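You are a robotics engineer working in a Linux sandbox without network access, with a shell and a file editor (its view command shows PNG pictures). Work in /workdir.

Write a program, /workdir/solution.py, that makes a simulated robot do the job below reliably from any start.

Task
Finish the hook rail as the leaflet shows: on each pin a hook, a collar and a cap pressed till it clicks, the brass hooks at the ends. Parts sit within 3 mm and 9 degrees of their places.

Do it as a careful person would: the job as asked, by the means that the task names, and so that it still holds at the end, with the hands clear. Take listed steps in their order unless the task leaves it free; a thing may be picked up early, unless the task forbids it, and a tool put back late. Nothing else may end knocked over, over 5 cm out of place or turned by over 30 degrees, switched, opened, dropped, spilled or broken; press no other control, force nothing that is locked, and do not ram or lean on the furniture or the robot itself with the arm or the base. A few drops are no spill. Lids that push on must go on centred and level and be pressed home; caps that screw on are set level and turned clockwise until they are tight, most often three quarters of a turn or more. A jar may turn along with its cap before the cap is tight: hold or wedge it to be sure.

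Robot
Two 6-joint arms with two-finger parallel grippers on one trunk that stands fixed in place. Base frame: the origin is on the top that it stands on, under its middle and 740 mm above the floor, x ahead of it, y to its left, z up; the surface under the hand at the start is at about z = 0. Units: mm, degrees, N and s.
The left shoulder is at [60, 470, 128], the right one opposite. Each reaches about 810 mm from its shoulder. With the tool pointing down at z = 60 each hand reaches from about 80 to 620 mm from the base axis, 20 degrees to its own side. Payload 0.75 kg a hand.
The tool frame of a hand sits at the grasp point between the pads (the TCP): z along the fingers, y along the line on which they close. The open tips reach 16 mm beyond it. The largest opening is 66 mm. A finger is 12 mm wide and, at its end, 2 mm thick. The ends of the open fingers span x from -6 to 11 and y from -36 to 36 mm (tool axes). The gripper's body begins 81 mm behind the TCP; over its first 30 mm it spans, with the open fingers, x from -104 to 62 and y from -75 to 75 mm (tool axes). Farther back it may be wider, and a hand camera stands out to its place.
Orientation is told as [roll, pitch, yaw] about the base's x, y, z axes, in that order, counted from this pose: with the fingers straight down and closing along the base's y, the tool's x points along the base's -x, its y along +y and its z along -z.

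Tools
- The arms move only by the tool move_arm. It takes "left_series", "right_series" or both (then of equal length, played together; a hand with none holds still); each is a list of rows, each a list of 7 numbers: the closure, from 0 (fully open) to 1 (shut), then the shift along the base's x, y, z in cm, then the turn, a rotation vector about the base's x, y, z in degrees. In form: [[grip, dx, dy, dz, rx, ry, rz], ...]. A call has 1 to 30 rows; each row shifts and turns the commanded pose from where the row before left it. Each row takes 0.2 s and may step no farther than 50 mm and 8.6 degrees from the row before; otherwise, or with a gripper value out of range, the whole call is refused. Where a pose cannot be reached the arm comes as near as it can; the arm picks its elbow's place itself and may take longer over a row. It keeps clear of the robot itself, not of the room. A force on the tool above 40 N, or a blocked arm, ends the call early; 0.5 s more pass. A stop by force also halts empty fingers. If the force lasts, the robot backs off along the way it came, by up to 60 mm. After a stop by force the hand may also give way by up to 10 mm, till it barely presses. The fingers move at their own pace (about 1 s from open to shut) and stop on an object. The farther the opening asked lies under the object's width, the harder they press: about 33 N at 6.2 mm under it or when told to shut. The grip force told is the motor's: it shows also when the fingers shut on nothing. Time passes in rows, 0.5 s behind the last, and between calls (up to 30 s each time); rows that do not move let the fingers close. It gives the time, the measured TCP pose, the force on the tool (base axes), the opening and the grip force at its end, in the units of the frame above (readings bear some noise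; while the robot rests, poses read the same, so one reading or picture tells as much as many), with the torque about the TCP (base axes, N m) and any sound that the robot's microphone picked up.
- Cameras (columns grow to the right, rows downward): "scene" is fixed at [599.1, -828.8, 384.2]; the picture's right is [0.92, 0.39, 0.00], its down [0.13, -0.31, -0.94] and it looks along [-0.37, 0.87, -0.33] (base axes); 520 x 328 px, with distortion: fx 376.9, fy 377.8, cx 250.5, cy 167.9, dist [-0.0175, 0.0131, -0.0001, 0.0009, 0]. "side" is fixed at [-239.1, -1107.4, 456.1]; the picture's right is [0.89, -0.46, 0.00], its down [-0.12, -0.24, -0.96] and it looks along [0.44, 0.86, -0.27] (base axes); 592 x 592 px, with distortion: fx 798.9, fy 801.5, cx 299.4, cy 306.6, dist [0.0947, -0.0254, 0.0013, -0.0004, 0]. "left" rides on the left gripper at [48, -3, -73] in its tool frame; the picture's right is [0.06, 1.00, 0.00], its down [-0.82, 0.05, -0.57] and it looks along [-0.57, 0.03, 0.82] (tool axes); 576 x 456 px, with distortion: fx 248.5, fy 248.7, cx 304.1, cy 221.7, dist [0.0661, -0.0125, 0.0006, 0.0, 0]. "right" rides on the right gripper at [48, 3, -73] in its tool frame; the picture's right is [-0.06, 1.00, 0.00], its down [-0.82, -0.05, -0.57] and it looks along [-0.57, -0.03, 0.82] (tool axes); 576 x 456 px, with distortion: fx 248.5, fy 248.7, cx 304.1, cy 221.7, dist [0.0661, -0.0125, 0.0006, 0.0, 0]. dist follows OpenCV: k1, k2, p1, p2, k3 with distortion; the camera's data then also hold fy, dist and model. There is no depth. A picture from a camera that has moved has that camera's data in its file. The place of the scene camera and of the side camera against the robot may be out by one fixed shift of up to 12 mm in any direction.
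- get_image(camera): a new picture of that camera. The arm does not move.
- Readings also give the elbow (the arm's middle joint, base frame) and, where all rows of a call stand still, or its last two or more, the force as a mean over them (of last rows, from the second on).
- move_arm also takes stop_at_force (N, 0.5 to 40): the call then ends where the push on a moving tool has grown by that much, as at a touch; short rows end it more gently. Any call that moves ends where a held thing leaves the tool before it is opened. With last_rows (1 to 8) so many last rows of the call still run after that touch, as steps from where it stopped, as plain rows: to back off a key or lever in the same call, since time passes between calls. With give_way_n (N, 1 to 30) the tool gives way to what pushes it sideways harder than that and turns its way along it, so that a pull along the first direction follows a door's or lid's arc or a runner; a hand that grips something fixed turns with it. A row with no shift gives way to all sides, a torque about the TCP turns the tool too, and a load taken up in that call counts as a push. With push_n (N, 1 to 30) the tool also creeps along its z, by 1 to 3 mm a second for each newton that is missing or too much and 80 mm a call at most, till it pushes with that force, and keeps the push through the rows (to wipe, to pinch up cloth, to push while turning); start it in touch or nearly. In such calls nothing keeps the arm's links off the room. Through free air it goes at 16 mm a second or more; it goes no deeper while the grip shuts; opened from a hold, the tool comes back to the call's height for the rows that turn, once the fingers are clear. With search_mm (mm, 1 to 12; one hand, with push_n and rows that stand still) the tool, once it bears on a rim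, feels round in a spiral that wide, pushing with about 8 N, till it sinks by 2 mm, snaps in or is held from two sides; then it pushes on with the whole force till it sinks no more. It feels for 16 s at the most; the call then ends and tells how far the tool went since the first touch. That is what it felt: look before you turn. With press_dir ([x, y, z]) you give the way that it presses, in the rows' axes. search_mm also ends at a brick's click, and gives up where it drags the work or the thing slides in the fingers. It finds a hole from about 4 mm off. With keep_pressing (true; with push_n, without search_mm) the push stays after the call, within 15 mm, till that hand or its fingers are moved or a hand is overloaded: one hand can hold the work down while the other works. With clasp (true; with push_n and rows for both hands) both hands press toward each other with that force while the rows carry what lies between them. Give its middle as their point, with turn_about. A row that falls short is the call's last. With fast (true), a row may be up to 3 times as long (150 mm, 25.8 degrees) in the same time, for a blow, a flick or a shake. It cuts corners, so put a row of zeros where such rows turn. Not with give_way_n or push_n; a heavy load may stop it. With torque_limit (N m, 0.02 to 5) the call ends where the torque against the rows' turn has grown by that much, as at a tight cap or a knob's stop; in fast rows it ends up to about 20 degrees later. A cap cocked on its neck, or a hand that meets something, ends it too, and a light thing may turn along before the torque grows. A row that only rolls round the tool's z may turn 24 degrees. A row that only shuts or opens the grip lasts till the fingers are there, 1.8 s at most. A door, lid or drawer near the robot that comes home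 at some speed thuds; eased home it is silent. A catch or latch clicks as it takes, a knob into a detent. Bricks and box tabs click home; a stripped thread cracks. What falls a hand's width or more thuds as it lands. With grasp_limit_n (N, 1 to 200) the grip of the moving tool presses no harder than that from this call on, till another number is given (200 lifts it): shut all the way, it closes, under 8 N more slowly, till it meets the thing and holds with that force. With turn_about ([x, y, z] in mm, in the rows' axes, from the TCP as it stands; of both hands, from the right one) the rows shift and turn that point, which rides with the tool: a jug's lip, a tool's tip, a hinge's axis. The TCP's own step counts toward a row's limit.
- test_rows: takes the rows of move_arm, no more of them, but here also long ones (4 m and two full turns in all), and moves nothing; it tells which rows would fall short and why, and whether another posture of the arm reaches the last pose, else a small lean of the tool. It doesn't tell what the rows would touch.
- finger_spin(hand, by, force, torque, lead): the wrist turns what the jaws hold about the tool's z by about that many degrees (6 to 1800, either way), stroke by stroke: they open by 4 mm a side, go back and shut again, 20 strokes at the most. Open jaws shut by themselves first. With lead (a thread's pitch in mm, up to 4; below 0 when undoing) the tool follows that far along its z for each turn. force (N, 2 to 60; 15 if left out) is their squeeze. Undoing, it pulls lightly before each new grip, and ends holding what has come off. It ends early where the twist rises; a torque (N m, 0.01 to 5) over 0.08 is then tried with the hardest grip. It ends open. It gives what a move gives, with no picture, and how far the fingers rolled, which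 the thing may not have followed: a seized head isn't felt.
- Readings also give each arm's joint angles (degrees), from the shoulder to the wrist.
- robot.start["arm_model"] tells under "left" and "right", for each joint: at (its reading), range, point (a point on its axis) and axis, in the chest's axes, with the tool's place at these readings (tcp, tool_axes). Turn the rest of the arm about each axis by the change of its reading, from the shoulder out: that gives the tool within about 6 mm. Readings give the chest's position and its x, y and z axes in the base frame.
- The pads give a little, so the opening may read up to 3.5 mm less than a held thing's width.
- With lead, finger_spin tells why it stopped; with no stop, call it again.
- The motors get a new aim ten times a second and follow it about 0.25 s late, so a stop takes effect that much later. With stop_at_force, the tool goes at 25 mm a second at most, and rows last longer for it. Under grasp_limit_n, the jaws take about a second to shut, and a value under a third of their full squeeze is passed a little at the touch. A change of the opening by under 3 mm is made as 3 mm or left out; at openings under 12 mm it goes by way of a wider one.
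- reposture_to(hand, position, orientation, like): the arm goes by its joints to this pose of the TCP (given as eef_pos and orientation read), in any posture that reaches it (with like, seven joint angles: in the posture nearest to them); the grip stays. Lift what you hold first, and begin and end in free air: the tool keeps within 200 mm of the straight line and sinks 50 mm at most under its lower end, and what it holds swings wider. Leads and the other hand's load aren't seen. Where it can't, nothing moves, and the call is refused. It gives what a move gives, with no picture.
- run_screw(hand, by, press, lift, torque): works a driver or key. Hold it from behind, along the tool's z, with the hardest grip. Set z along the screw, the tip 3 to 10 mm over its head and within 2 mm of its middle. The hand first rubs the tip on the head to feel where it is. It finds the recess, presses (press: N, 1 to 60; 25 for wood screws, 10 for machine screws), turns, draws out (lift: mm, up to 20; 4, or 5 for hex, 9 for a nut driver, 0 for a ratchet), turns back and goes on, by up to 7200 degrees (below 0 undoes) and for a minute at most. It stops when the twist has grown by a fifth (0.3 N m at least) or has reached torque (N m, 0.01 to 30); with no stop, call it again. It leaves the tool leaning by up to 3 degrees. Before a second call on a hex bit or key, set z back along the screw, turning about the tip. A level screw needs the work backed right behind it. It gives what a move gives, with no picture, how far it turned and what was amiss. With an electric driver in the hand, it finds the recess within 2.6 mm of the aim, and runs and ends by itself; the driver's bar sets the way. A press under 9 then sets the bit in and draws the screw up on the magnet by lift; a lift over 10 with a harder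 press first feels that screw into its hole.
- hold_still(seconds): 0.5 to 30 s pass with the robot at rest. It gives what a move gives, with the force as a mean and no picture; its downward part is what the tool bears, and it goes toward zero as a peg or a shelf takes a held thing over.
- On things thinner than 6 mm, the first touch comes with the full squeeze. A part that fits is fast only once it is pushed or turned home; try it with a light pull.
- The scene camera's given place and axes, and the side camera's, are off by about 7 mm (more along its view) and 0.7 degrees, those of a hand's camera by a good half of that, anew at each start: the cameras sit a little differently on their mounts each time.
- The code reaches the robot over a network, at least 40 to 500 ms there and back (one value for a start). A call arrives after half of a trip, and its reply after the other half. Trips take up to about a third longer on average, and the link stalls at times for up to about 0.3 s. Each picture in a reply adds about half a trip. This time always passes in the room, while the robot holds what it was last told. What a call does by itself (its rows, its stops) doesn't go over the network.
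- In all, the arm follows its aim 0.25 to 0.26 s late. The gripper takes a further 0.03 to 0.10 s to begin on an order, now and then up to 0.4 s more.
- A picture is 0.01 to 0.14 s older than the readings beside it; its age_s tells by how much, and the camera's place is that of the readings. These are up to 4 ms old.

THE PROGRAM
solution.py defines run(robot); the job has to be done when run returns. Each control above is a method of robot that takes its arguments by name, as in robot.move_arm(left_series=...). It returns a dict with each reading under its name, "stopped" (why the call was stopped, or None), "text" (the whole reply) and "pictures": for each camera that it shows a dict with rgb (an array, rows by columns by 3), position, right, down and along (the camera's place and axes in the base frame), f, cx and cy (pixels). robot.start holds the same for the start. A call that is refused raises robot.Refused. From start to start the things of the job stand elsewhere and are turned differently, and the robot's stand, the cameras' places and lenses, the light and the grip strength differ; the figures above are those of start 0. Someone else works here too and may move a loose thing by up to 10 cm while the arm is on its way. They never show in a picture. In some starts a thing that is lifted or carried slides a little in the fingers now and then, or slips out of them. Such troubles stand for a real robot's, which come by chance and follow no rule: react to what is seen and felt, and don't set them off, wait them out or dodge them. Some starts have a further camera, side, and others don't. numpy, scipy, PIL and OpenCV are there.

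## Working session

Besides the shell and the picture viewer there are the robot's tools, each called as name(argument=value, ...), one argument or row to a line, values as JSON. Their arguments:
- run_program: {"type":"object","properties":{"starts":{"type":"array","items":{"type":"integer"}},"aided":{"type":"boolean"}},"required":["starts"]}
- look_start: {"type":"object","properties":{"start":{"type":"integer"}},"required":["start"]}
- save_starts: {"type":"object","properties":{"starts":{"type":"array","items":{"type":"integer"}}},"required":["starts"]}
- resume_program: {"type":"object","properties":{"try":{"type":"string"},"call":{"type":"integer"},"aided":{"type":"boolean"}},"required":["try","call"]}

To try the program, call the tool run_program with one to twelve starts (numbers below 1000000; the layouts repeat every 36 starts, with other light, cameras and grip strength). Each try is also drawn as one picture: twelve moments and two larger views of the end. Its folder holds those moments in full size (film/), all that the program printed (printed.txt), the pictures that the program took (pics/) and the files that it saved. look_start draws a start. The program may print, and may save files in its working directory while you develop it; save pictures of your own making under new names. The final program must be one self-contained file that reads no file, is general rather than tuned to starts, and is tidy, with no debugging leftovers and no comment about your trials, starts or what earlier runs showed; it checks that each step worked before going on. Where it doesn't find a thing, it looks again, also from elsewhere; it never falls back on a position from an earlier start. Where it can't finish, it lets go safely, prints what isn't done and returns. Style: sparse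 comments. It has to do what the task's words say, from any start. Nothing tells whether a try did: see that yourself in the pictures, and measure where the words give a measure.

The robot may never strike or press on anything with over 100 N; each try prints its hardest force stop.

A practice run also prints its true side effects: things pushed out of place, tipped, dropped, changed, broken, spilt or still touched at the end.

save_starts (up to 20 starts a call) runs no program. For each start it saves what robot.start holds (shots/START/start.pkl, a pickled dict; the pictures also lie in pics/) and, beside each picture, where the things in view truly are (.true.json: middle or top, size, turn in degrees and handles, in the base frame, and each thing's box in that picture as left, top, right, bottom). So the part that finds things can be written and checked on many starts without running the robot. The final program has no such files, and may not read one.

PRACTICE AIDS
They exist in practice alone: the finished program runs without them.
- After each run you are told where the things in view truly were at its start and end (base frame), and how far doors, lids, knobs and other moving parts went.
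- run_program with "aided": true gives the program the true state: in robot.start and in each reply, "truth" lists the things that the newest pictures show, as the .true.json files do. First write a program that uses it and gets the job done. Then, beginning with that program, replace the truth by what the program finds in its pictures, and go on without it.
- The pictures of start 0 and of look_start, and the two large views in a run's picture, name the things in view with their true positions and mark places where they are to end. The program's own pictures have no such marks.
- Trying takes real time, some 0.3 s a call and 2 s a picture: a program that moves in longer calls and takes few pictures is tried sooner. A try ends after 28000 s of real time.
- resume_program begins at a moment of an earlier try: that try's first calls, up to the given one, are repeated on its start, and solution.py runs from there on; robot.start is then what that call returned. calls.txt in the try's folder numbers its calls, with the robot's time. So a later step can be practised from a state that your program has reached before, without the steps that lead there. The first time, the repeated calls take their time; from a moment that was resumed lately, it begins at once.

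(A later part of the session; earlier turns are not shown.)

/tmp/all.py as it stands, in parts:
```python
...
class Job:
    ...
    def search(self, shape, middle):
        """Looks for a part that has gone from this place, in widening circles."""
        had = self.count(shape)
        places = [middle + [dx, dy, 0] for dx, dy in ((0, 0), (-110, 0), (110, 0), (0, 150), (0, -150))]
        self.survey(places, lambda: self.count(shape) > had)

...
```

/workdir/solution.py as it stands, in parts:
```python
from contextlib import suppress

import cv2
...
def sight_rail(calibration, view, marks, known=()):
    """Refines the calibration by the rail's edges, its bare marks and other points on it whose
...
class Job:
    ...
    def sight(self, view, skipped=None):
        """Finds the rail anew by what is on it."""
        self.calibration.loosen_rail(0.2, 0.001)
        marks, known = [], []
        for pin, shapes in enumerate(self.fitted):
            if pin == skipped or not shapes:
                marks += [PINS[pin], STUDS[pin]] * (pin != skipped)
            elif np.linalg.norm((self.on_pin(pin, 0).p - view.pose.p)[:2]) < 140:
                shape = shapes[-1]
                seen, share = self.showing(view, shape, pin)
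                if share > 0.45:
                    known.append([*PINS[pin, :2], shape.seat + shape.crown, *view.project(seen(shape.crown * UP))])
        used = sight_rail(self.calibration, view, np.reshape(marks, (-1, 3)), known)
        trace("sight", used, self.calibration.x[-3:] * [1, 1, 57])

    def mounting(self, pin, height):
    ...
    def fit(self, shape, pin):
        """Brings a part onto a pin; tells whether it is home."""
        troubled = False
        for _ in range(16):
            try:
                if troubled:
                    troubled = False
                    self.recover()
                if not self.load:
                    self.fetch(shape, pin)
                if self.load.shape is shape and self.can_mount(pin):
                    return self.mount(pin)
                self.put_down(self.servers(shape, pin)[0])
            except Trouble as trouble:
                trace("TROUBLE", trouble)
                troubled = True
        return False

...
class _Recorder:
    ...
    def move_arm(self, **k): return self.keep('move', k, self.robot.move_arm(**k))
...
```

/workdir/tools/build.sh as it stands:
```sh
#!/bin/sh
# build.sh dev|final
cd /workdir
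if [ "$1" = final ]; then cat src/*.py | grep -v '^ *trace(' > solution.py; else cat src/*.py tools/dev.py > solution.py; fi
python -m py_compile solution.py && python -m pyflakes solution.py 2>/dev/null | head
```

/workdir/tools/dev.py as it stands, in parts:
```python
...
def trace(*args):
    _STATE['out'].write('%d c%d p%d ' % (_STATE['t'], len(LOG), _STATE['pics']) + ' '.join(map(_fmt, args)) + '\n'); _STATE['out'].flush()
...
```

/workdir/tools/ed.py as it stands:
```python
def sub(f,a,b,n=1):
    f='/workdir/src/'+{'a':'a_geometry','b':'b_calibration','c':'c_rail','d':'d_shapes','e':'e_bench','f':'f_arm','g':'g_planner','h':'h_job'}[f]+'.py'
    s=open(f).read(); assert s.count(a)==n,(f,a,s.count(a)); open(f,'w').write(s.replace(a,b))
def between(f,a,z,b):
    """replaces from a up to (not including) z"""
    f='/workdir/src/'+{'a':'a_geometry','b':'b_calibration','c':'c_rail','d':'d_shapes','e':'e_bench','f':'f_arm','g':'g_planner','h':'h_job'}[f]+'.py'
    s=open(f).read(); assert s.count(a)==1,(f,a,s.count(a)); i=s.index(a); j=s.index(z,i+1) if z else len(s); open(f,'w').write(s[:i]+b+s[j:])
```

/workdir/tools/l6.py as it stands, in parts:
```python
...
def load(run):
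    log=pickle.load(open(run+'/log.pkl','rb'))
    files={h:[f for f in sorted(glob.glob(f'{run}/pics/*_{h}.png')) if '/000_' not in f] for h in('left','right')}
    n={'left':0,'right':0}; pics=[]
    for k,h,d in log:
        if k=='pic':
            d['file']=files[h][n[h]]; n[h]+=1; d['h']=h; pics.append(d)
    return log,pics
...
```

```bash
cd /workdir; python - <<'E'
import glob,re,collections
C=collections.Counter(); L=collections.Counter()
for f in sorted(glob.glob('runs/01[0-5]_start*/trace.txt')):
    g=None; kind=None
    for l in open(f):
        m=re.search(r'inspect \w+ \d <(\w+)',l)
        if m: kind=m[1]
        m=re.search(r'grasp (\w+) <w(\d+)',l)
        if m: g=(kind,m[1],m[2]); gl=l.strip()
        if ' shut ' in l: C[g]+=1; sh=l.strip()
        if '!!' in l and 'left the tool' in l:
            L[g]+=1; print(f[5:-10],kind,gl.split('grasp')[1],'|',sh.split('shut')[1],'|',l.split('None')[1][:30],l.split()[0],sh.split()[0])
for g in sorted(C): print(g,C[g],L[g])
E
```

```text
014_start19 colla  False <w15 o31 pt[-2.0 0.0 15.0] lean10 c9.7> |  [-0.21 0.33 0.89] 13.00 15.00 |  stopped in row 6 (right hand) 626 624Traceback (most recent call last):
  File "<stdin>", line 12, in <module>
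IndexError: list index out of range
```

```bash
cd /workdir; python - <<'E'
import glob,re,collections
C=collections.Counter(); L=collections.Counter()
for f in sorted(glob.glob('runs/01[0-5]_start*/trace.txt')):
    g=None; kind=None
    for l in open(f):
        m=re.search(r'inspect \w+ \d <(\w+)',l)
        if m: kind=m[1]
        m=re.search(r'grasp (\w+) <w(\d+)',l)
        if m: g=(kind,m[1],m[2]); gl=l.strip()
        if ' shut ' in l: C[g]+=1; sh=l.strip()
        if '!!' in l and 'left the tool' in l:
            L[g]+=1; print(f[5:-10],kind,gl.split('grasp')[1],'|',sh.split('shut')[1],'|',l.split('!!')[1][:50],l.split()[0],sh.split()[0])
for g in sorted(C): print(g,C[g],L[g])
E
grep -l "has slid" runs/01[0-5]_start*/trace.txt
```

```text
014_start19 colla  False <w15 o31 pt[-2.0 0.0 15.0] lean10 c9.7> |  [-0.21 0.33 0.89] 13.00 15.00 |  None stopped in row 6 (right hand): the held thin 626 624
014_start24 steel  False <w43 o59 pt[3.2 0.0 13.5] lean30 c2.2> |  [-0.01 0.46 0.96] 41.50 43.00 |  thud stopped in row 8 (left hand): the held thing 467 462
015_start18 steel  False <w43 o59 pt[6.0 0.0 12.0] lean50 c1.6> |  [-0.13 0.62 0.22] 42.70 43.00 |  None stopped in row 15 (left hand): the held thin 539 532
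015_start18 steel  False <w43 o59 pt[3.2 0.0 12.0] lean1 c0.7> |  [0.17 -0.26 -0.22] 43.00 43.00 |  None stopped in row 5 (right hand): the held thin 655 653
('brass', 'False', '11') 24 0
('brass', 'True', '11') 113 0
('cap', 'False', '15') 13 0
('cap', 'True', '15') 321 0
('colla', 'False', '15') 20 1
('colla', 'True', '15') 319 0
('steel', 'False', '11') 21 0
('steel', 'False', '2') 7 0
('steel', 'False', '43') 28 3
('steel', 'True', '11') 157 0
runs/012_start18/trace.txt
runs/012_start6/trace.txt
```

```bash
cd /workdir; sed -n '208,218p;244,256p' runs/015_start18/calls.txt | cut -c1-220; python - <<'E'
import pickle,numpy as np
np.set_printoptions(precision=2,suppress=True,linewidth=200)
st,LOG=pickle.load(open('runs/015_start18/log.pkl','rb'))
for rng,side in ((range(210,218),'left'),(range(246,254),'right')):
  for k in rng:
    kind,a,r=LOG[k]
    rows=np.array(a.get(side+'_series',[[0]*7]))
    print(k,kind,r.get('time_s'),len(rows),rows[0,0].round(2),rows[:,1:].sum(0),r.get(side+'_eef_pos'),r.get(side+'_finger_gap'),r.get(side+'_grip_force'),r.get(side+'_contact_force'),[ (t['centre'],t['tilt']) for t in r.get('truth') or [] if 'steel' in t['name'] and t['centre'][2]<50] if kind=='pic' else '')
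E
```

```text
208 501.1 s get_image
209 525.9 s move_arm
210 526.1 s get_image
211 529.5 s move_arm
212 531.2 s move_arm
213 532.6 s move_arm
214 534.5 s move_arm
215 539.4 s move_arm
216 540.8 s move_arm
217 545.7 s move_arm
218 545.9 s get_image
244 624.9 s get_image
245 646.0 s move_arm
246 646.1 s get_image
247 648.1 s move_arm
248 650.0 s move_arm
249 651.5 s move_arm
250 653.4 s move_arm
251 655.3 s move_arm
252 657.6 s move_arm
253 661.8 s move_arm
254 661.9 s get_image
255 666.5 s move_arm
256 666.6 s get_image
210 move 529.5 5 0.11 [ 0.19 -0.06 -1.33 -0.08 -0.12 -0.16] [431.3, 523.3, 21.8] 58.8 0.0 [2.8, 1.3, -1.1] 
211 move 531.2 5 0.11 [ 0.04 -0.01 -0.6  -0.16  0.17  0.17] [431.9, 523.6, 16.1] 58.8 0.0 [3.2, 2.1, -0.8] 
212 move 532.6 2 1.0 [0. 0. 0. 0. 0. 0.] [431.8, 523.5, 16.1] 42.7 33.0 [2.6, 1.2, -0.3] 
213 move 534.5 6 1.0 [-0.04 -0.02  1.97 -0.04 -0.05 -0.03] [430.6, 522.6, 36.2] 42.7 33.0 [-1.1, -0.9, -1.0] 
214 move 539.4 25 1.0 [-13.92 -24.57   5.61  19.31  57.95  63.79] [313.4, 429.9, 96.7] 0.0 25.1 [-2.2, -1.7, -0.7] 
215 move 540.8 4 1.0 [-0.    0.01  0.9   0.07  0.01  0.07] [312.7, 429.5, 105.1] 0.0 25.5 [2.2, 0.7, -1.0] 
216 move 545.7 20 0.0 [ 2.14  0.19  6.68 45.34 10.21 46.11] [334.7, 431.7, 170.7] 66.0 0.0 [-1.4, 0.2, -2.7] 
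217 pic None 1 0 [0 0 0 0 0 0] None None None None []
246 move 648.1 5 0.11 [ 0.03  0.11 -1.39  0.37  0.01 -0.67] [257.3, -7.2, 44.0] 58.8 0.0 [-1.2, -4.1, -2.0] 
247 move 650.0 6 0.11 [-0.05 -0.02 -0.84 -0.63  0.59 -0.16] [256.4, -8.0, 33.5] 58.8 0.1 [-3.8, -7.0, -3.2] 
248 move 651.5 4 0.11 [-0.05 -0.08 -0.03 -0.15  0.15  0.03] [256.1, -8.0, 34.4] 58.8 0.0 [-0.5, 1.0, -1.1] 
249 move 653.4 2 1.0 [0. 0. 0. 0. 0. 0.] [256.2, -8.0, 34.6] 43.0 32.9 [-0.3, 2.5, 0.8] 
250 move 655.3 6 1.0 [-0.02 -0.05  1.97  0.48 -0.61  0.24] [256.2, -8.0, 56.4] 0.0 25.6 [-1.5, -4.5, -2.0] 
251 move 657.6 8 1.0 [-0.03 -0.07  4.53  0.01  0.01  0.25] [256.3, -5.7, 98.2] 0.0 25.8 [3.5, 9.2, 1.6] 
252 move 661.8 17 0.0 [  1.48  -0.13   6.85  -0.54   3.24 -73.4 ] [270.4, -7.1, 166.7] 66.0 0.1 [2.7, 6.9, 1.3] 
253 pic None 1 0 [0 0 0 0 0 0] None None None None [([267.0, -8.0, 24.0], 90)]
```

```bash
cd /workdir; cat > tools/mkexp.py <<'E'
import sys,pickle
name,first,last,side,limit=sys.argv[1],int(sys.argv[2]),int(sys.argv[3]),sys.argv[4],float(sys.argv[5])
st,LOG=pickle.load(open(f'/workdir/runs/{name}/log.pkl','rb'))
calls=[[[float(v) for v in row] for row in a[side+'_series']] for kind,a,r in LOG[first:last] if kind=='move']
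open('/workdir/solution.py','w').write(f'''
CALLS={calls!r}
def run(robot):
    for k,rows in enumerate(CALLS):
        extra=dict(grasp_limit_n={limit}) if k==0 and {limit}<100 else {{}}
        r=robot.move_arm({side}_series=rows,**extra)
        print(k,r["time_s"],r["{side}_finger_gap"],r["{side}_grip_force"],r["stopped"],r.get("heard"))
        if r["stopped"]: break
''')
E
python tools/mkexp.py 015_start18 249 251 right 200
```

```text
(no output)
```

resume_program(
  try="015_start18",
  call=249,
  aided=true,
)

```text
start 18: the program ran to its end; ended at 655 s after 2 calls; force stops 0; side effects: none; picture: runs/016_start18/film.png
truly, at the start (base frame, mm): tall brass hook middle [309.0, 410.0, 47.0], turned -90.0 degrees; metal collar middle [500.0, -235.0, 23.0], turned 88.0 degrees; short steel hook middle [437.0, 537.0, 6.0], turned 139.0 degrees; metal collar middle [503.0, -293.0, 23.0], turned -10.0 degrees; short steel hook middle [486.0, 390.0, 38.0], turned 43.0 degrees; metal collar middle [526.0, -374.0, 7.0], turned 96.0 degrees; short steel hook middle [541.0, 315.0, 20.0], turned -91.0 degrees; metal collar middle [420.0, -207.0, 23.0], turned -123.0 degrees; tall brass hook middle [309.0, 340.0, 47.0], turned -90.0 degrees; metal collar middle [410.0, -362.0, 23.0], turned 19.0 degrees; cream dome cap middle [330.0, -215.0, 26.0], turned 75.0 degrees; cream dome cap middle [336.0, -301.0, 26.0], turned 15.0 degrees; cream dome cap middle [361.0, -428.0, 7.0], turned 14.0 degrees; cream dome cap middle [296.0, -185.0, 26.0], turned 54.0 degrees; cream dome cap middle [299.0, -361.0, 26.0], turned -93.0 degrees; pinned red rail middle [365.0, 60.0, 36.0], turned -90.0 degrees
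truly, at the end (base frame, mm): tall brass hook middle [361.0, 221.0, 64.0], turned -90.0 degrees; metal collar middle [500.0, -235.0, 23.0], turned 88.0 degrees; short steel hook middle [267.0, -8.0, 24.0], turned -12.0 degrees; metal collar middle [503.0, -293.0, 23.0], turned -10.0 degrees; short steel hook middle [362.0, 59.0, 55.0], turned -91.0 degrees; metal collar middle [526.0, -374.0, 7.0], turned 96.0 degrees; short steel hook middle [361.0, 140.0, 55.0], turned -90.0 degrees; metal collar middle [420.0, -207.0, 23.0], turned -123.0 degrees; tall brass hook middle [362.0, -101.0, 64.0], turned -90.0 degrees; metal collar middle [410.0, -362.0, 23.0], turned 19.0 degrees; cream dome cap middle [330.0, -215.0, 26.0], turned 75.0 degrees; cream dome cap middle [336.0, -301.0, 26.0], turned 15.0 degrees; cream dome cap middle [361.0, -428.0, 7.0], turned 14.0 degrees; cream dome cap middle [296.0, -185.0, 26.0], turned 54.0 degrees; cream dome cap middle [299.0, -361.0, 26.0], turned -93.0 degrees; rail work board middle [355.0, 60.0, 15.0], turned -90.0 degrees
0 653.4 43.0 32.3 None None
1 655.3 0.0 25.7 stopped in row 5 (right hand): the held thing left the tool; the commanded pose is now the measured one None
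```

```bash
cd /workdir; python tools/mkexp.py 015_start18 249 251 right 12
```

```text
(no output)
```

resume_program(
  try="015_start18",
  call=249,
  aided=true,
)

```text
start 18: the program ran to its end; ended at 656 s after 2 calls; force stops 0; side effects: hr hook1 is still touched; picture: runs/017_start18/film.png
truly, at the start (base frame, mm): tall brass hook middle [309.0, 410.0, 47.0], turned -90.0 degrees; metal collar middle [500.0, -235.0, 23.0], turned 88.0 degrees; short steel hook middle [437.0, 537.0, 6.0], turned 139.0 degrees; metal collar middle [503.0, -293.0, 23.0], turned -10.0 degrees; short steel hook middle [486.0, 390.0, 38.0], turned 43.0 degrees; metal collar middle [526.0, -374.0, 7.0], turned 96.0 degrees; short steel hook middle [541.0, 315.0, 20.0], turned -91.0 degrees; metal collar middle [420.0, -207.0, 23.0], turned -123.0 degrees; tall brass hook middle [309.0, 340.0, 47.0], turned -90.0 degrees; metal collar middle [410.0, -362.0, 23.0], turned 19.0 degrees; cream dome cap middle [330.0, -215.0, 26.0], turned 75.0 degrees; cream dome cap middle [336.0, -301.0, 26.0], turned 15.0 degrees; cream dome cap middle [361.0, -428.0, 7.0], turned 14.0 degrees; cream dome cap middle [296.0, -185.0, 26.0], turned 54.0 degrees; cream dome cap middle [299.0, -361.0, 26.0], turned -93.0 degrees; pinned red rail middle [365.0, 60.0, 36.0], turned -90.0 degrees
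truly, at the end (base frame, mm): tall brass hook middle [361.0, 221.0, 64.0], turned -90.0 degrees; metal collar middle [500.0, -235.0, 23.0], turned 88.0 degrees; short steel hook middle [257.0, 11.0, 43.0], turned -145.0 degrees; metal collar middle [503.0, -293.0, 23.0], turned -10.0 degrees; short steel hook middle [362.0, 59.0, 55.0], turned -91.0 degrees; metal collar middle [526.0, -374.0, 7.0], turned 96.0 degrees; short steel hook middle [361.0, 140.0, 55.0], turned -90.0 degrees; metal collar middle [420.0, -207.0, 23.0], turned -123.0 degrees; tall brass hook middle [362.0, -101.0, 64.0], turned -90.0 degrees; metal collar middle [410.0, -362.0, 23.0], turned 19.0 degrees; cream dome cap middle [330.0, -215.0, 26.0], turned 75.0 degrees; cream dome cap middle [336.0, -301.0, 26.0], turned 15.0 degrees; cream dome cap middle [361.0, -428.0, 7.0], turned 14.0 degrees; cream dome cap middle [296.0, -185.0, 26.0], turned 54.0 degrees; cream dome cap middle [299.0, -361.0, 26.0], turned -93.0 degrees; rail work board middle [355.0, 60.0, 15.0], turned -90.0 degrees
0 653.7 43.4 9.9 None None
1 655.5 43.4 9.8 None None
```

```bash
cd /workdir; python tools/mkexp.py 015_start18 212 215 left 12; python - <<'E'
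import pickle,numpy as np
np.set_printoptions(precision=2,suppress=True,linewidth=200)
st,LOG=pickle.load(open('runs/014_start24/log.pkl','rb'))
for rng,side in ((range(180,185),'left'),(range(241,246),'right')):
  for k in rng:
    kind,a,r=LOG[k]
    rows=np.array(a.get(side+'_series',[[0]*7]))
    print(k,kind,r.get('time_s'),len(rows),rows[0,0].round(2),rows[:,1:].sum(0),r.get(side+'_finger_gap'),r.get(side+'_grip_force'))
E
```

```text
180 move 460.6 5 0.11 [ 0.06 -0.05 -0.66 -0.05  0.15  0.09] 58.9 0.1
181 move 462.4 2 1.0 [0. 0. 0. 0. 0. 0.] 41.5 32.5
182 move 464.3 6 1.0 [-0.13  0.01  1.9   0.04  0.06 -0.08] 41.5 32.6
183 move 467.9 18 1.0 [-25.6  -14.92   5.1   35.32  -7.26  -7.01] 0.0 25.0
184 move 469.4 4 1.0 [-0.03  0.01  0.68 -0.01 -0.   -0.05] 0.0 25.0
241 move 656.0 4 0.11 [ 0.    0.03  0.04  0.14  0.   -0.2 ] 58.9 0.1
242 move 657.9 2 1.0 [0. 0. 0. 0. 0. 0.] 4.3 32.9
243 move 659.8 2 0.11 [0. 0. 0. 0. 0. 0.] 58.9 0.0
244 move 662.1 8 0.11 [ 0.11 -0.06  4.7   0.19 -0.24 -0.66] 58.9 0.1
245 move 666.1 15 0.0 [  0.02  -0.93   0.95  -8.91  32.94 -28.96] 66.0 0.1
```

resume_program(
  try="015_start18",
  call=212,
  aided=true,
)

```text
start 18: the program ran to its end; ended at 540 s after 3 calls; force stops 0; side effects: none; picture: runs/018_start18/film.png
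truly, at the start (base frame, mm): tall brass hook middle [309.0, 410.0, 47.0], turned -90.0 degrees; metal collar middle [500.0, -235.0, 23.0], turned 88.0 degrees; short steel hook middle [437.0, 537.0, 6.0], turned 139.0 degrees; metal collar middle [503.0, -293.0, 23.0], turned -10.0 degrees; short steel hook middle [486.0, 390.0, 38.0], turned 43.0 degrees; metal collar middle [526.0, -374.0, 7.0], turned 96.0 degrees; short steel hook middle [541.0, 315.0, 20.0], turned -91.0 degrees; metal collar middle [420.0, -207.0, 23.0], turned -123.0 degrees; tall brass hook middle [309.0, 340.0, 47.0], turned -90.0 degrees; metal collar middle [410.0, -362.0, 23.0], turned 19.0 degrees; cream dome cap middle [330.0, -215.0, 26.0], turned 75.0 degrees; cream dome cap middle [336.0, -301.0, 26.0], turned 15.0 degrees; cream dome cap middle [361.0, -428.0, 7.0], turned 14.0 degrees; cream dome cap middle [296.0, -185.0, 26.0], turned 54.0 degrees; cream dome cap middle [299.0, -361.0, 26.0], turned -93.0 degrees; pinned red rail middle [365.0, 60.0, 36.0], turned -90.0 degrees
truly, at the end (base frame, mm): tall brass hook middle [361.0, 221.0, 64.0], turned -90.0 degrees; metal collar middle [500.0, -235.0, 23.0], turned 88.0 degrees; short steel hook middle [219.0, 440.0, 24.0], turned -117.0 degrees; metal collar middle [503.0, -293.0, 23.0], turned -10.0 degrees; short steel hook middle [362.0, 59.0, 55.0], turned -91.0 degrees; metal collar middle [526.0, -374.0, 7.0], turned 96.0 degrees; short steel hook middle [361.0, 140.0, 55.0], turned -90.0 degrees; metal collar middle [420.0, -207.0, 23.0], turned -123.0 degrees; tall brass hook middle [362.0, -101.0, 64.0], turned -90.0 degrees; metal collar middle [410.0, -362.0, 23.0], turned 19.0 degrees; cream dome cap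 middle [330.0, -215.0, 26.0], turned 75.0 degrees; cream dome cap middle [336.0, -301.0, 26.0], turned 15.0 degrees; cream dome cap middle [361.0, -428.0, 7.0], turned 14.0 degrees; cream dome cap middle [296.0, -185.0, 26.0], turned 54.0 degrees; cream dome cap middle [299.0, -361.0, 26.0], turned -93.0 degrees; green cloth middle [343.0, -562.0, 19.0], its own corners [[441.0, -643.0, 1.0], [351.0, -503.0, 4.0], [385.0, -471.0, 18.0], [211.0, -664.0, 1.0]], 31% lying open
0 533.2 43.4 10.1 None None
1 535.1 43.4 9.8 None None
2 540.0 14.4 0.0 stopped in row 16 (left hand): the held thing left the tool; the commanded pose is now the measured one None
```

```bash
cd /workdir; python tools/mkexp.py 014_start24 181 184 left 12
```

```text
(no output)
```

resume_program(
  try="014_start24",
  call=181,
)

```text
start 24: the program ran to its end; ended at 471 s after 3 calls; force stops 0; side effects: hr hook2 is still touched; picture: runs/019_start24/film.png
truly, at the start (base frame, mm): tall brass hook middle [309.0, 410.0, 47.0], turned -90.0 degrees; metal collar middle [466.0, -241.0, 23.0], turned 83.0 degrees; short steel hook middle [379.0, 428.0, 38.0], turned 37.0 degrees; metal collar middle [504.0, -260.0, 23.0], turned 41.0 degrees; short steel hook middle [560.0, 386.0, 6.0], turned -47.0 degrees; metal collar middle [490.0, -349.0, 23.0], turned 159.0 degrees; short steel hook middle [492.0, 305.0, 38.0], turned 145.0 degrees; metal collar middle [419.0, -202.0, 23.0], turned 8.0 degrees; tall brass hook middle [309.0, 340.0, 47.0], turned -90.0 degrees; metal collar middle [405.0, -264.0, 23.0], turned 94.0 degrees; cream dome cap middle [301.0, -196.0, 26.0], turned 92.0 degrees; cream dome cap middle [313.0, -282.0, 26.0], turned -53.0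 degrees; cream dome cap middle [382.0, -374.0, 26.0], turned -124.0 degrees; cream dome cap middle [280.0, -230.0, 26.0], turned -90.0 degrees; cream dome cap middle [248.0, -374.0, 26.0], turned -63.0 degrees; pinned red rail middle [365.0, 60.0, 36.0], turned -90.0 degrees
truly, at the end (base frame, mm): tall brass hook middle [361.0, -100.0, 64.0], turned -90.0 degrees; metal collar middle [466.0, -241.0, 23.0], turned 83.0 degrees; short steel hook middle [361.0, 61.0, 55.0], turned -90.0 degrees; metal collar middle [504.0, -260.0, 23.0], turned 41.0 degrees; short steel hook middle [307.0, 224.0, 82.0], turned -114.0 degrees; metal collar middle [490.0, -349.0, 23.0], turned 159.0 degrees; short steel hook middle [360.0, 141.0, 55.0], turned -90.0 degrees; metal collar middle [419.0, -202.0, 23.0], turned 8.0 degrees; tall brass hook middle [360.0, 222.0, 64.0], turned -91.0 degrees; metal collar middle [405.0, -264.0, 23.0], turned 94.0 degrees; cream dome cap middle [301.0, -196.0, 26.0], turned 92.0 degrees; cream dome cap middle [313.0, -282.0, 26.0], turned -53.0 degrees; cream dome cap middle [382.0, -374.0, 26.0], turned -124.0 degrees; cream dome cap middle [280.0, -230.0, 26.0], turned -90.0 degrees; cream dome cap middle [248.0, -374.0, 26.0], turned -63.0 degrees; pinned red rail middle [364.0, 60.0, 36.0], turned -90.0 degrees
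0 465.1 6.2 12.8 None None
1 467.0 6.2 12.8 None None
2 471.4 6.2 12.9 None None
```

```bash
cd /workdir; python tools/mkexp.py 014_start24 242 243 right 12; python - <<'E'
s=open('/workdir/solution.py').read()
s=s.replace("def run","CALLS+=[[[1,0,0,0.8,0,0,0]]*5,[[1,-1,0,0.5,0,5,0]]*10]\ndef run")
open('/workdir/solution.py','w').write(s)
E
```

```text
(no output)
```

resume_program(
  try="014_start24",
  call=242,
)

```text
start 24: the program ran to its end; ended at 662 s after 3 calls; force stops 0; side effects: none; picture: runs/020_start24/film.png
truly, at the start (base frame, mm): tall brass hook middle [309.0, 410.0, 47.0], turned -90.0 degrees; metal collar middle [466.0, -241.0, 23.0], turned 83.0 degrees; short steel hook middle [379.0, 428.0, 38.0], turned 37.0 degrees; metal collar middle [504.0, -260.0, 23.0], turned 41.0 degrees; short steel hook middle [560.0, 386.0, 6.0], turned -47.0 degrees; metal collar middle [490.0, -349.0, 23.0], turned 159.0 degrees; short steel hook middle [492.0, 305.0, 38.0], turned 145.0 degrees; metal collar middle [419.0, -202.0, 23.0], turned 8.0 degrees; tall brass hook middle [309.0, 340.0, 47.0], turned -90.0 degrees; metal collar middle [405.0, -264.0, 23.0], turned 94.0 degrees; cream dome cap middle [301.0, -196.0, 26.0], turned 92.0 degrees; cream dome cap middle [313.0, -282.0, 26.0], turned -53.0 degrees; cream dome cap middle [382.0, -374.0, 26.0], turned -124.0 degrees; cream dome cap middle [280.0, -230.0, 26.0], turned -90.0 degrees; cream dome cap middle [248.0, -374.0, 26.0], turned -63.0 degrees; pinned red rail middle [365.0, 60.0, 36.0], turned -90.0 degrees
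truly, at the end (base frame, mm): tall brass hook middle [361.0, -100.0, 64.0], turned -90.0 degrees; metal collar middle [466.0, -241.0, 23.0], turned 83.0 degrees; short steel hook middle [361.0, 61.0, 55.0], turned -90.0 degrees; metal collar middle [504.0, -260.0, 23.0], turned 41.0 degrees; short steel hook middle [306.0, -22.0, 24.0], turned -151.0 degrees; metal collar middle [490.0, -349.0, 23.0], turned 159.0 degrees; short steel hook middle [360.0, 141.0, 55.0], turned -90.0 degrees; metal collar middle [419.0, -202.0, 23.0], turned 8.0 degrees; tall brass hook middle [360.0, 222.0, 64.0], turned -91.0 degrees; metal collar middle [405.0, -264.0, 23.0], turned 94.0 degrees; cream dome cap middle [301.0, -196.0, 26.0], turned 92.0 degrees; cream dome cap middle [313.0, -282.0, 26.0], turned -53.0 degrees; cream dome cap middle [382.0, -374.0, 26.0], turned -124.0 degrees; cream dome cap middle [280.0, -230.0, 26.0], turned -90.0 degrees; cream dome cap middle [248.0, -374.0, 26.0], turned -63.0 degrees; pinned red rail middle [364.0, 60.0, 36.0], turned -90.0 degrees
0 658.0 0.0 10.0 None None
1 659.7 0.0 9.8 None None
2 662.4 0.0 10.1 None None
```

```bash
cd /workdir; python - <<'E'
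import sys; sys.path.insert(0,'tools')
from ed import *
sub('a','''from contextlib import suppress
''','''"""Assembles the hook rail: all hooks, then all collars, then all caps.

The hand cameras calibrate each arm on the rail's pins and find the loose parts by fitting their
shapes. A part that does not stand upright, or is out of an arm's reach, is first set down anew.
"""
from contextlib import suppress
''')
sub('h','''        used = sight_rail(self.calibration, view, np.reshape(marks, (-1, 3)), known)
        trace("sight", used, self.calibration.x[-3:] * [1, 1, 57])
''','''        sight_rail(self.calibration, view, np.reshape(marks, (-1, 3)), known)
        trace("sight", self.calibration.x[-3:] * [1, 1, 57])
''')
sub('h','''    except Trouble as trouble:
        print("Stopped:", trouble)
''','''    except (Trouble, ValueError, robot.Refused) as trouble:
        print("Stopped:", trouble)
''')
E
tools/build.sh final; python -m pyflakes solution.py; awk 'length>120{print FILENAME": "FNR}' solution.py; wc solution.py; grep -n "#\|print\|open(" solution.py; python - <<'E'
import ast,re
s=open('/workdir/solution.py').read()
t=ast.parse(s)
names=set()
for n in ast.walk(t):
    if isinstance(n,(ast.FunctionDef,ast.ClassDef)): names.add(n.name)
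    if isinstance(n,ast.Attribute) and isinstance(n.ctx,ast.Store): names.add(n.attr)
    if isinstance(n,ast.Name) and isinstance(n.ctx,ast.Store) and n.id.isupper(): names.add(n.id)
loads=set()
for n in ast.walk(t):
    if isinstance(n,ast.Attribute) and isinstance(n.ctx,ast.Load): loads.add(n.attr)
    if isinstance(n,ast.Name) and isinstance(n.ctx,ast.Load): loads.add(n.id)
print('unused',names-loads)
for f in ast.walk(t):
    if isinstance(f,ast.FunctionDef):
        L={n.id for n in ast.walk(f) if isinstance(n,ast.Name) and isinstance(n.ctx,ast.Load)}
        S={n.id for n in ast.walk(f) if isinstance(n,ast.Name) and isinstance(n.ctx,ast.Store)}|{a.arg for a in f.args.args}
        u=S-L-{'_','self'}
        if u: print(f.name,u)
E
```

```text
 1876 11007 91072 solution.py
1871:        print("Stopped:", trouble)
1874:        print(f"Not done: {shape.name} on pin {pin + 1}")
1876:        print("The hook rail is finished.")
unused {'__matmul__', '__init__', '__call__'}
gather {'mount'}
gather {'camera', 'rail'}
pinches {'R'}
misses {'mount'}
misses {'mount'}
python3.13: No module named pyflakes
```

```bash
cd /workdir; python - <<'E'
import sys; sys.path.insert(0,'tools')
from ed import *
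sub('h','''                trace("TROUBLE", trouble)
''','''                trace("TROUBLE", trouble)
                print(f"Setback with the {shape.name} for pin {pin + 1}: {trouble}")
''')
sub('h','''(Trouble, ValueError, robot.Refused)''','''(Trouble, ValueError)''')
E
tools/build.sh final; grep -c "trace(" solution.py; md5sum solution.py; tail -62 solution.py; ls runs | sed 's/.*start//' | sort -n | uniq | tr '\n' ' '; ls shots | tr '\n' ' '
```

```text
0
24707d83c92f706c7d6ba8d5b64677fa  solution.py
        arm, load = self.arm, self.load
        place = arm.pose.p
        lost = load and arm.gap < max(load.width - 4.5, 0.3)
        if lost:
            self.load = None
        elif not load and arm.closure > 0.9:
            arm.grip(30.0)
        up = leaned(arm, arm.pose.shifted(min(max(110 - place[2], 0), 45) * UP))
        arm.go(up or arm.pose, step=10.0, free=False)
        if lost:
            self.search(load.shape, place)

    def fit(self, shape, pin):
        """Brings a part onto a pin; tells whether it is home."""
        troubled = False
        for _ in range(16):
            try:
                if troubled:
                    troubled = False
                    self.recover()
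                if not self.load:
                    self.fetch(shape, pin)
                if self.load.shape is shape and self.can_mount(pin):
                    return self.mount(pin)
                self.put_down(self.servers(shape, pin)[0])
            except Trouble as trouble:
                print(f"Setback with the {shape.name} for pin {pin + 1}: {trouble}")
                troubled = True
        return False

    def work(self):
        self.calibrate()
        self.survey(self.stations((230, 430)))
        self.survey(self.stations((-230, -430)))
        for shape, pin in self.STEPS:
            ready = len(self.fitted[pin]) == {COLLAR: 1, CAP: 2}.get(shape, 0)
            with suppress(Missing):
                if ready and self.fit(shape, pin):
                    self.undone.remove((shape, pin))

    def withdraw(self):
        """Sets down what is still held and takes the hands clear."""
        for _ in range(3 if self.arm else 0):
            with suppress(Trouble):
                if self.load:
                    self.recover()
                if self.load:
                    self.put_down(self.arm)
                return self.travel(self.home(self.arm))


def run(robot):
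    job = Job(robot)
    try:
        job.work()
    except (Trouble, ValueError) as trouble:
        print("Stopped:", trouble)
    job.withdraw()
    for shape, pin in job.undone:
        print(f"Not done: {shape.name} on pin {pin + 1}")
    if not job.undone:
        print("The hook rail is finished.")
0 1 2 3 4 5 6 7 8 9 10 11 12 13 14 15 16 17 18 19 20 21 22 23 24 25 26 27 28 29 30 31 32 33 35 0 1 10 11 12 13 14 15 16 17 18 19 2 20 21 22 23 24 25 26 27 28 29 3 30 31 32 33 34 35 4 5 6 7 8 9 
```

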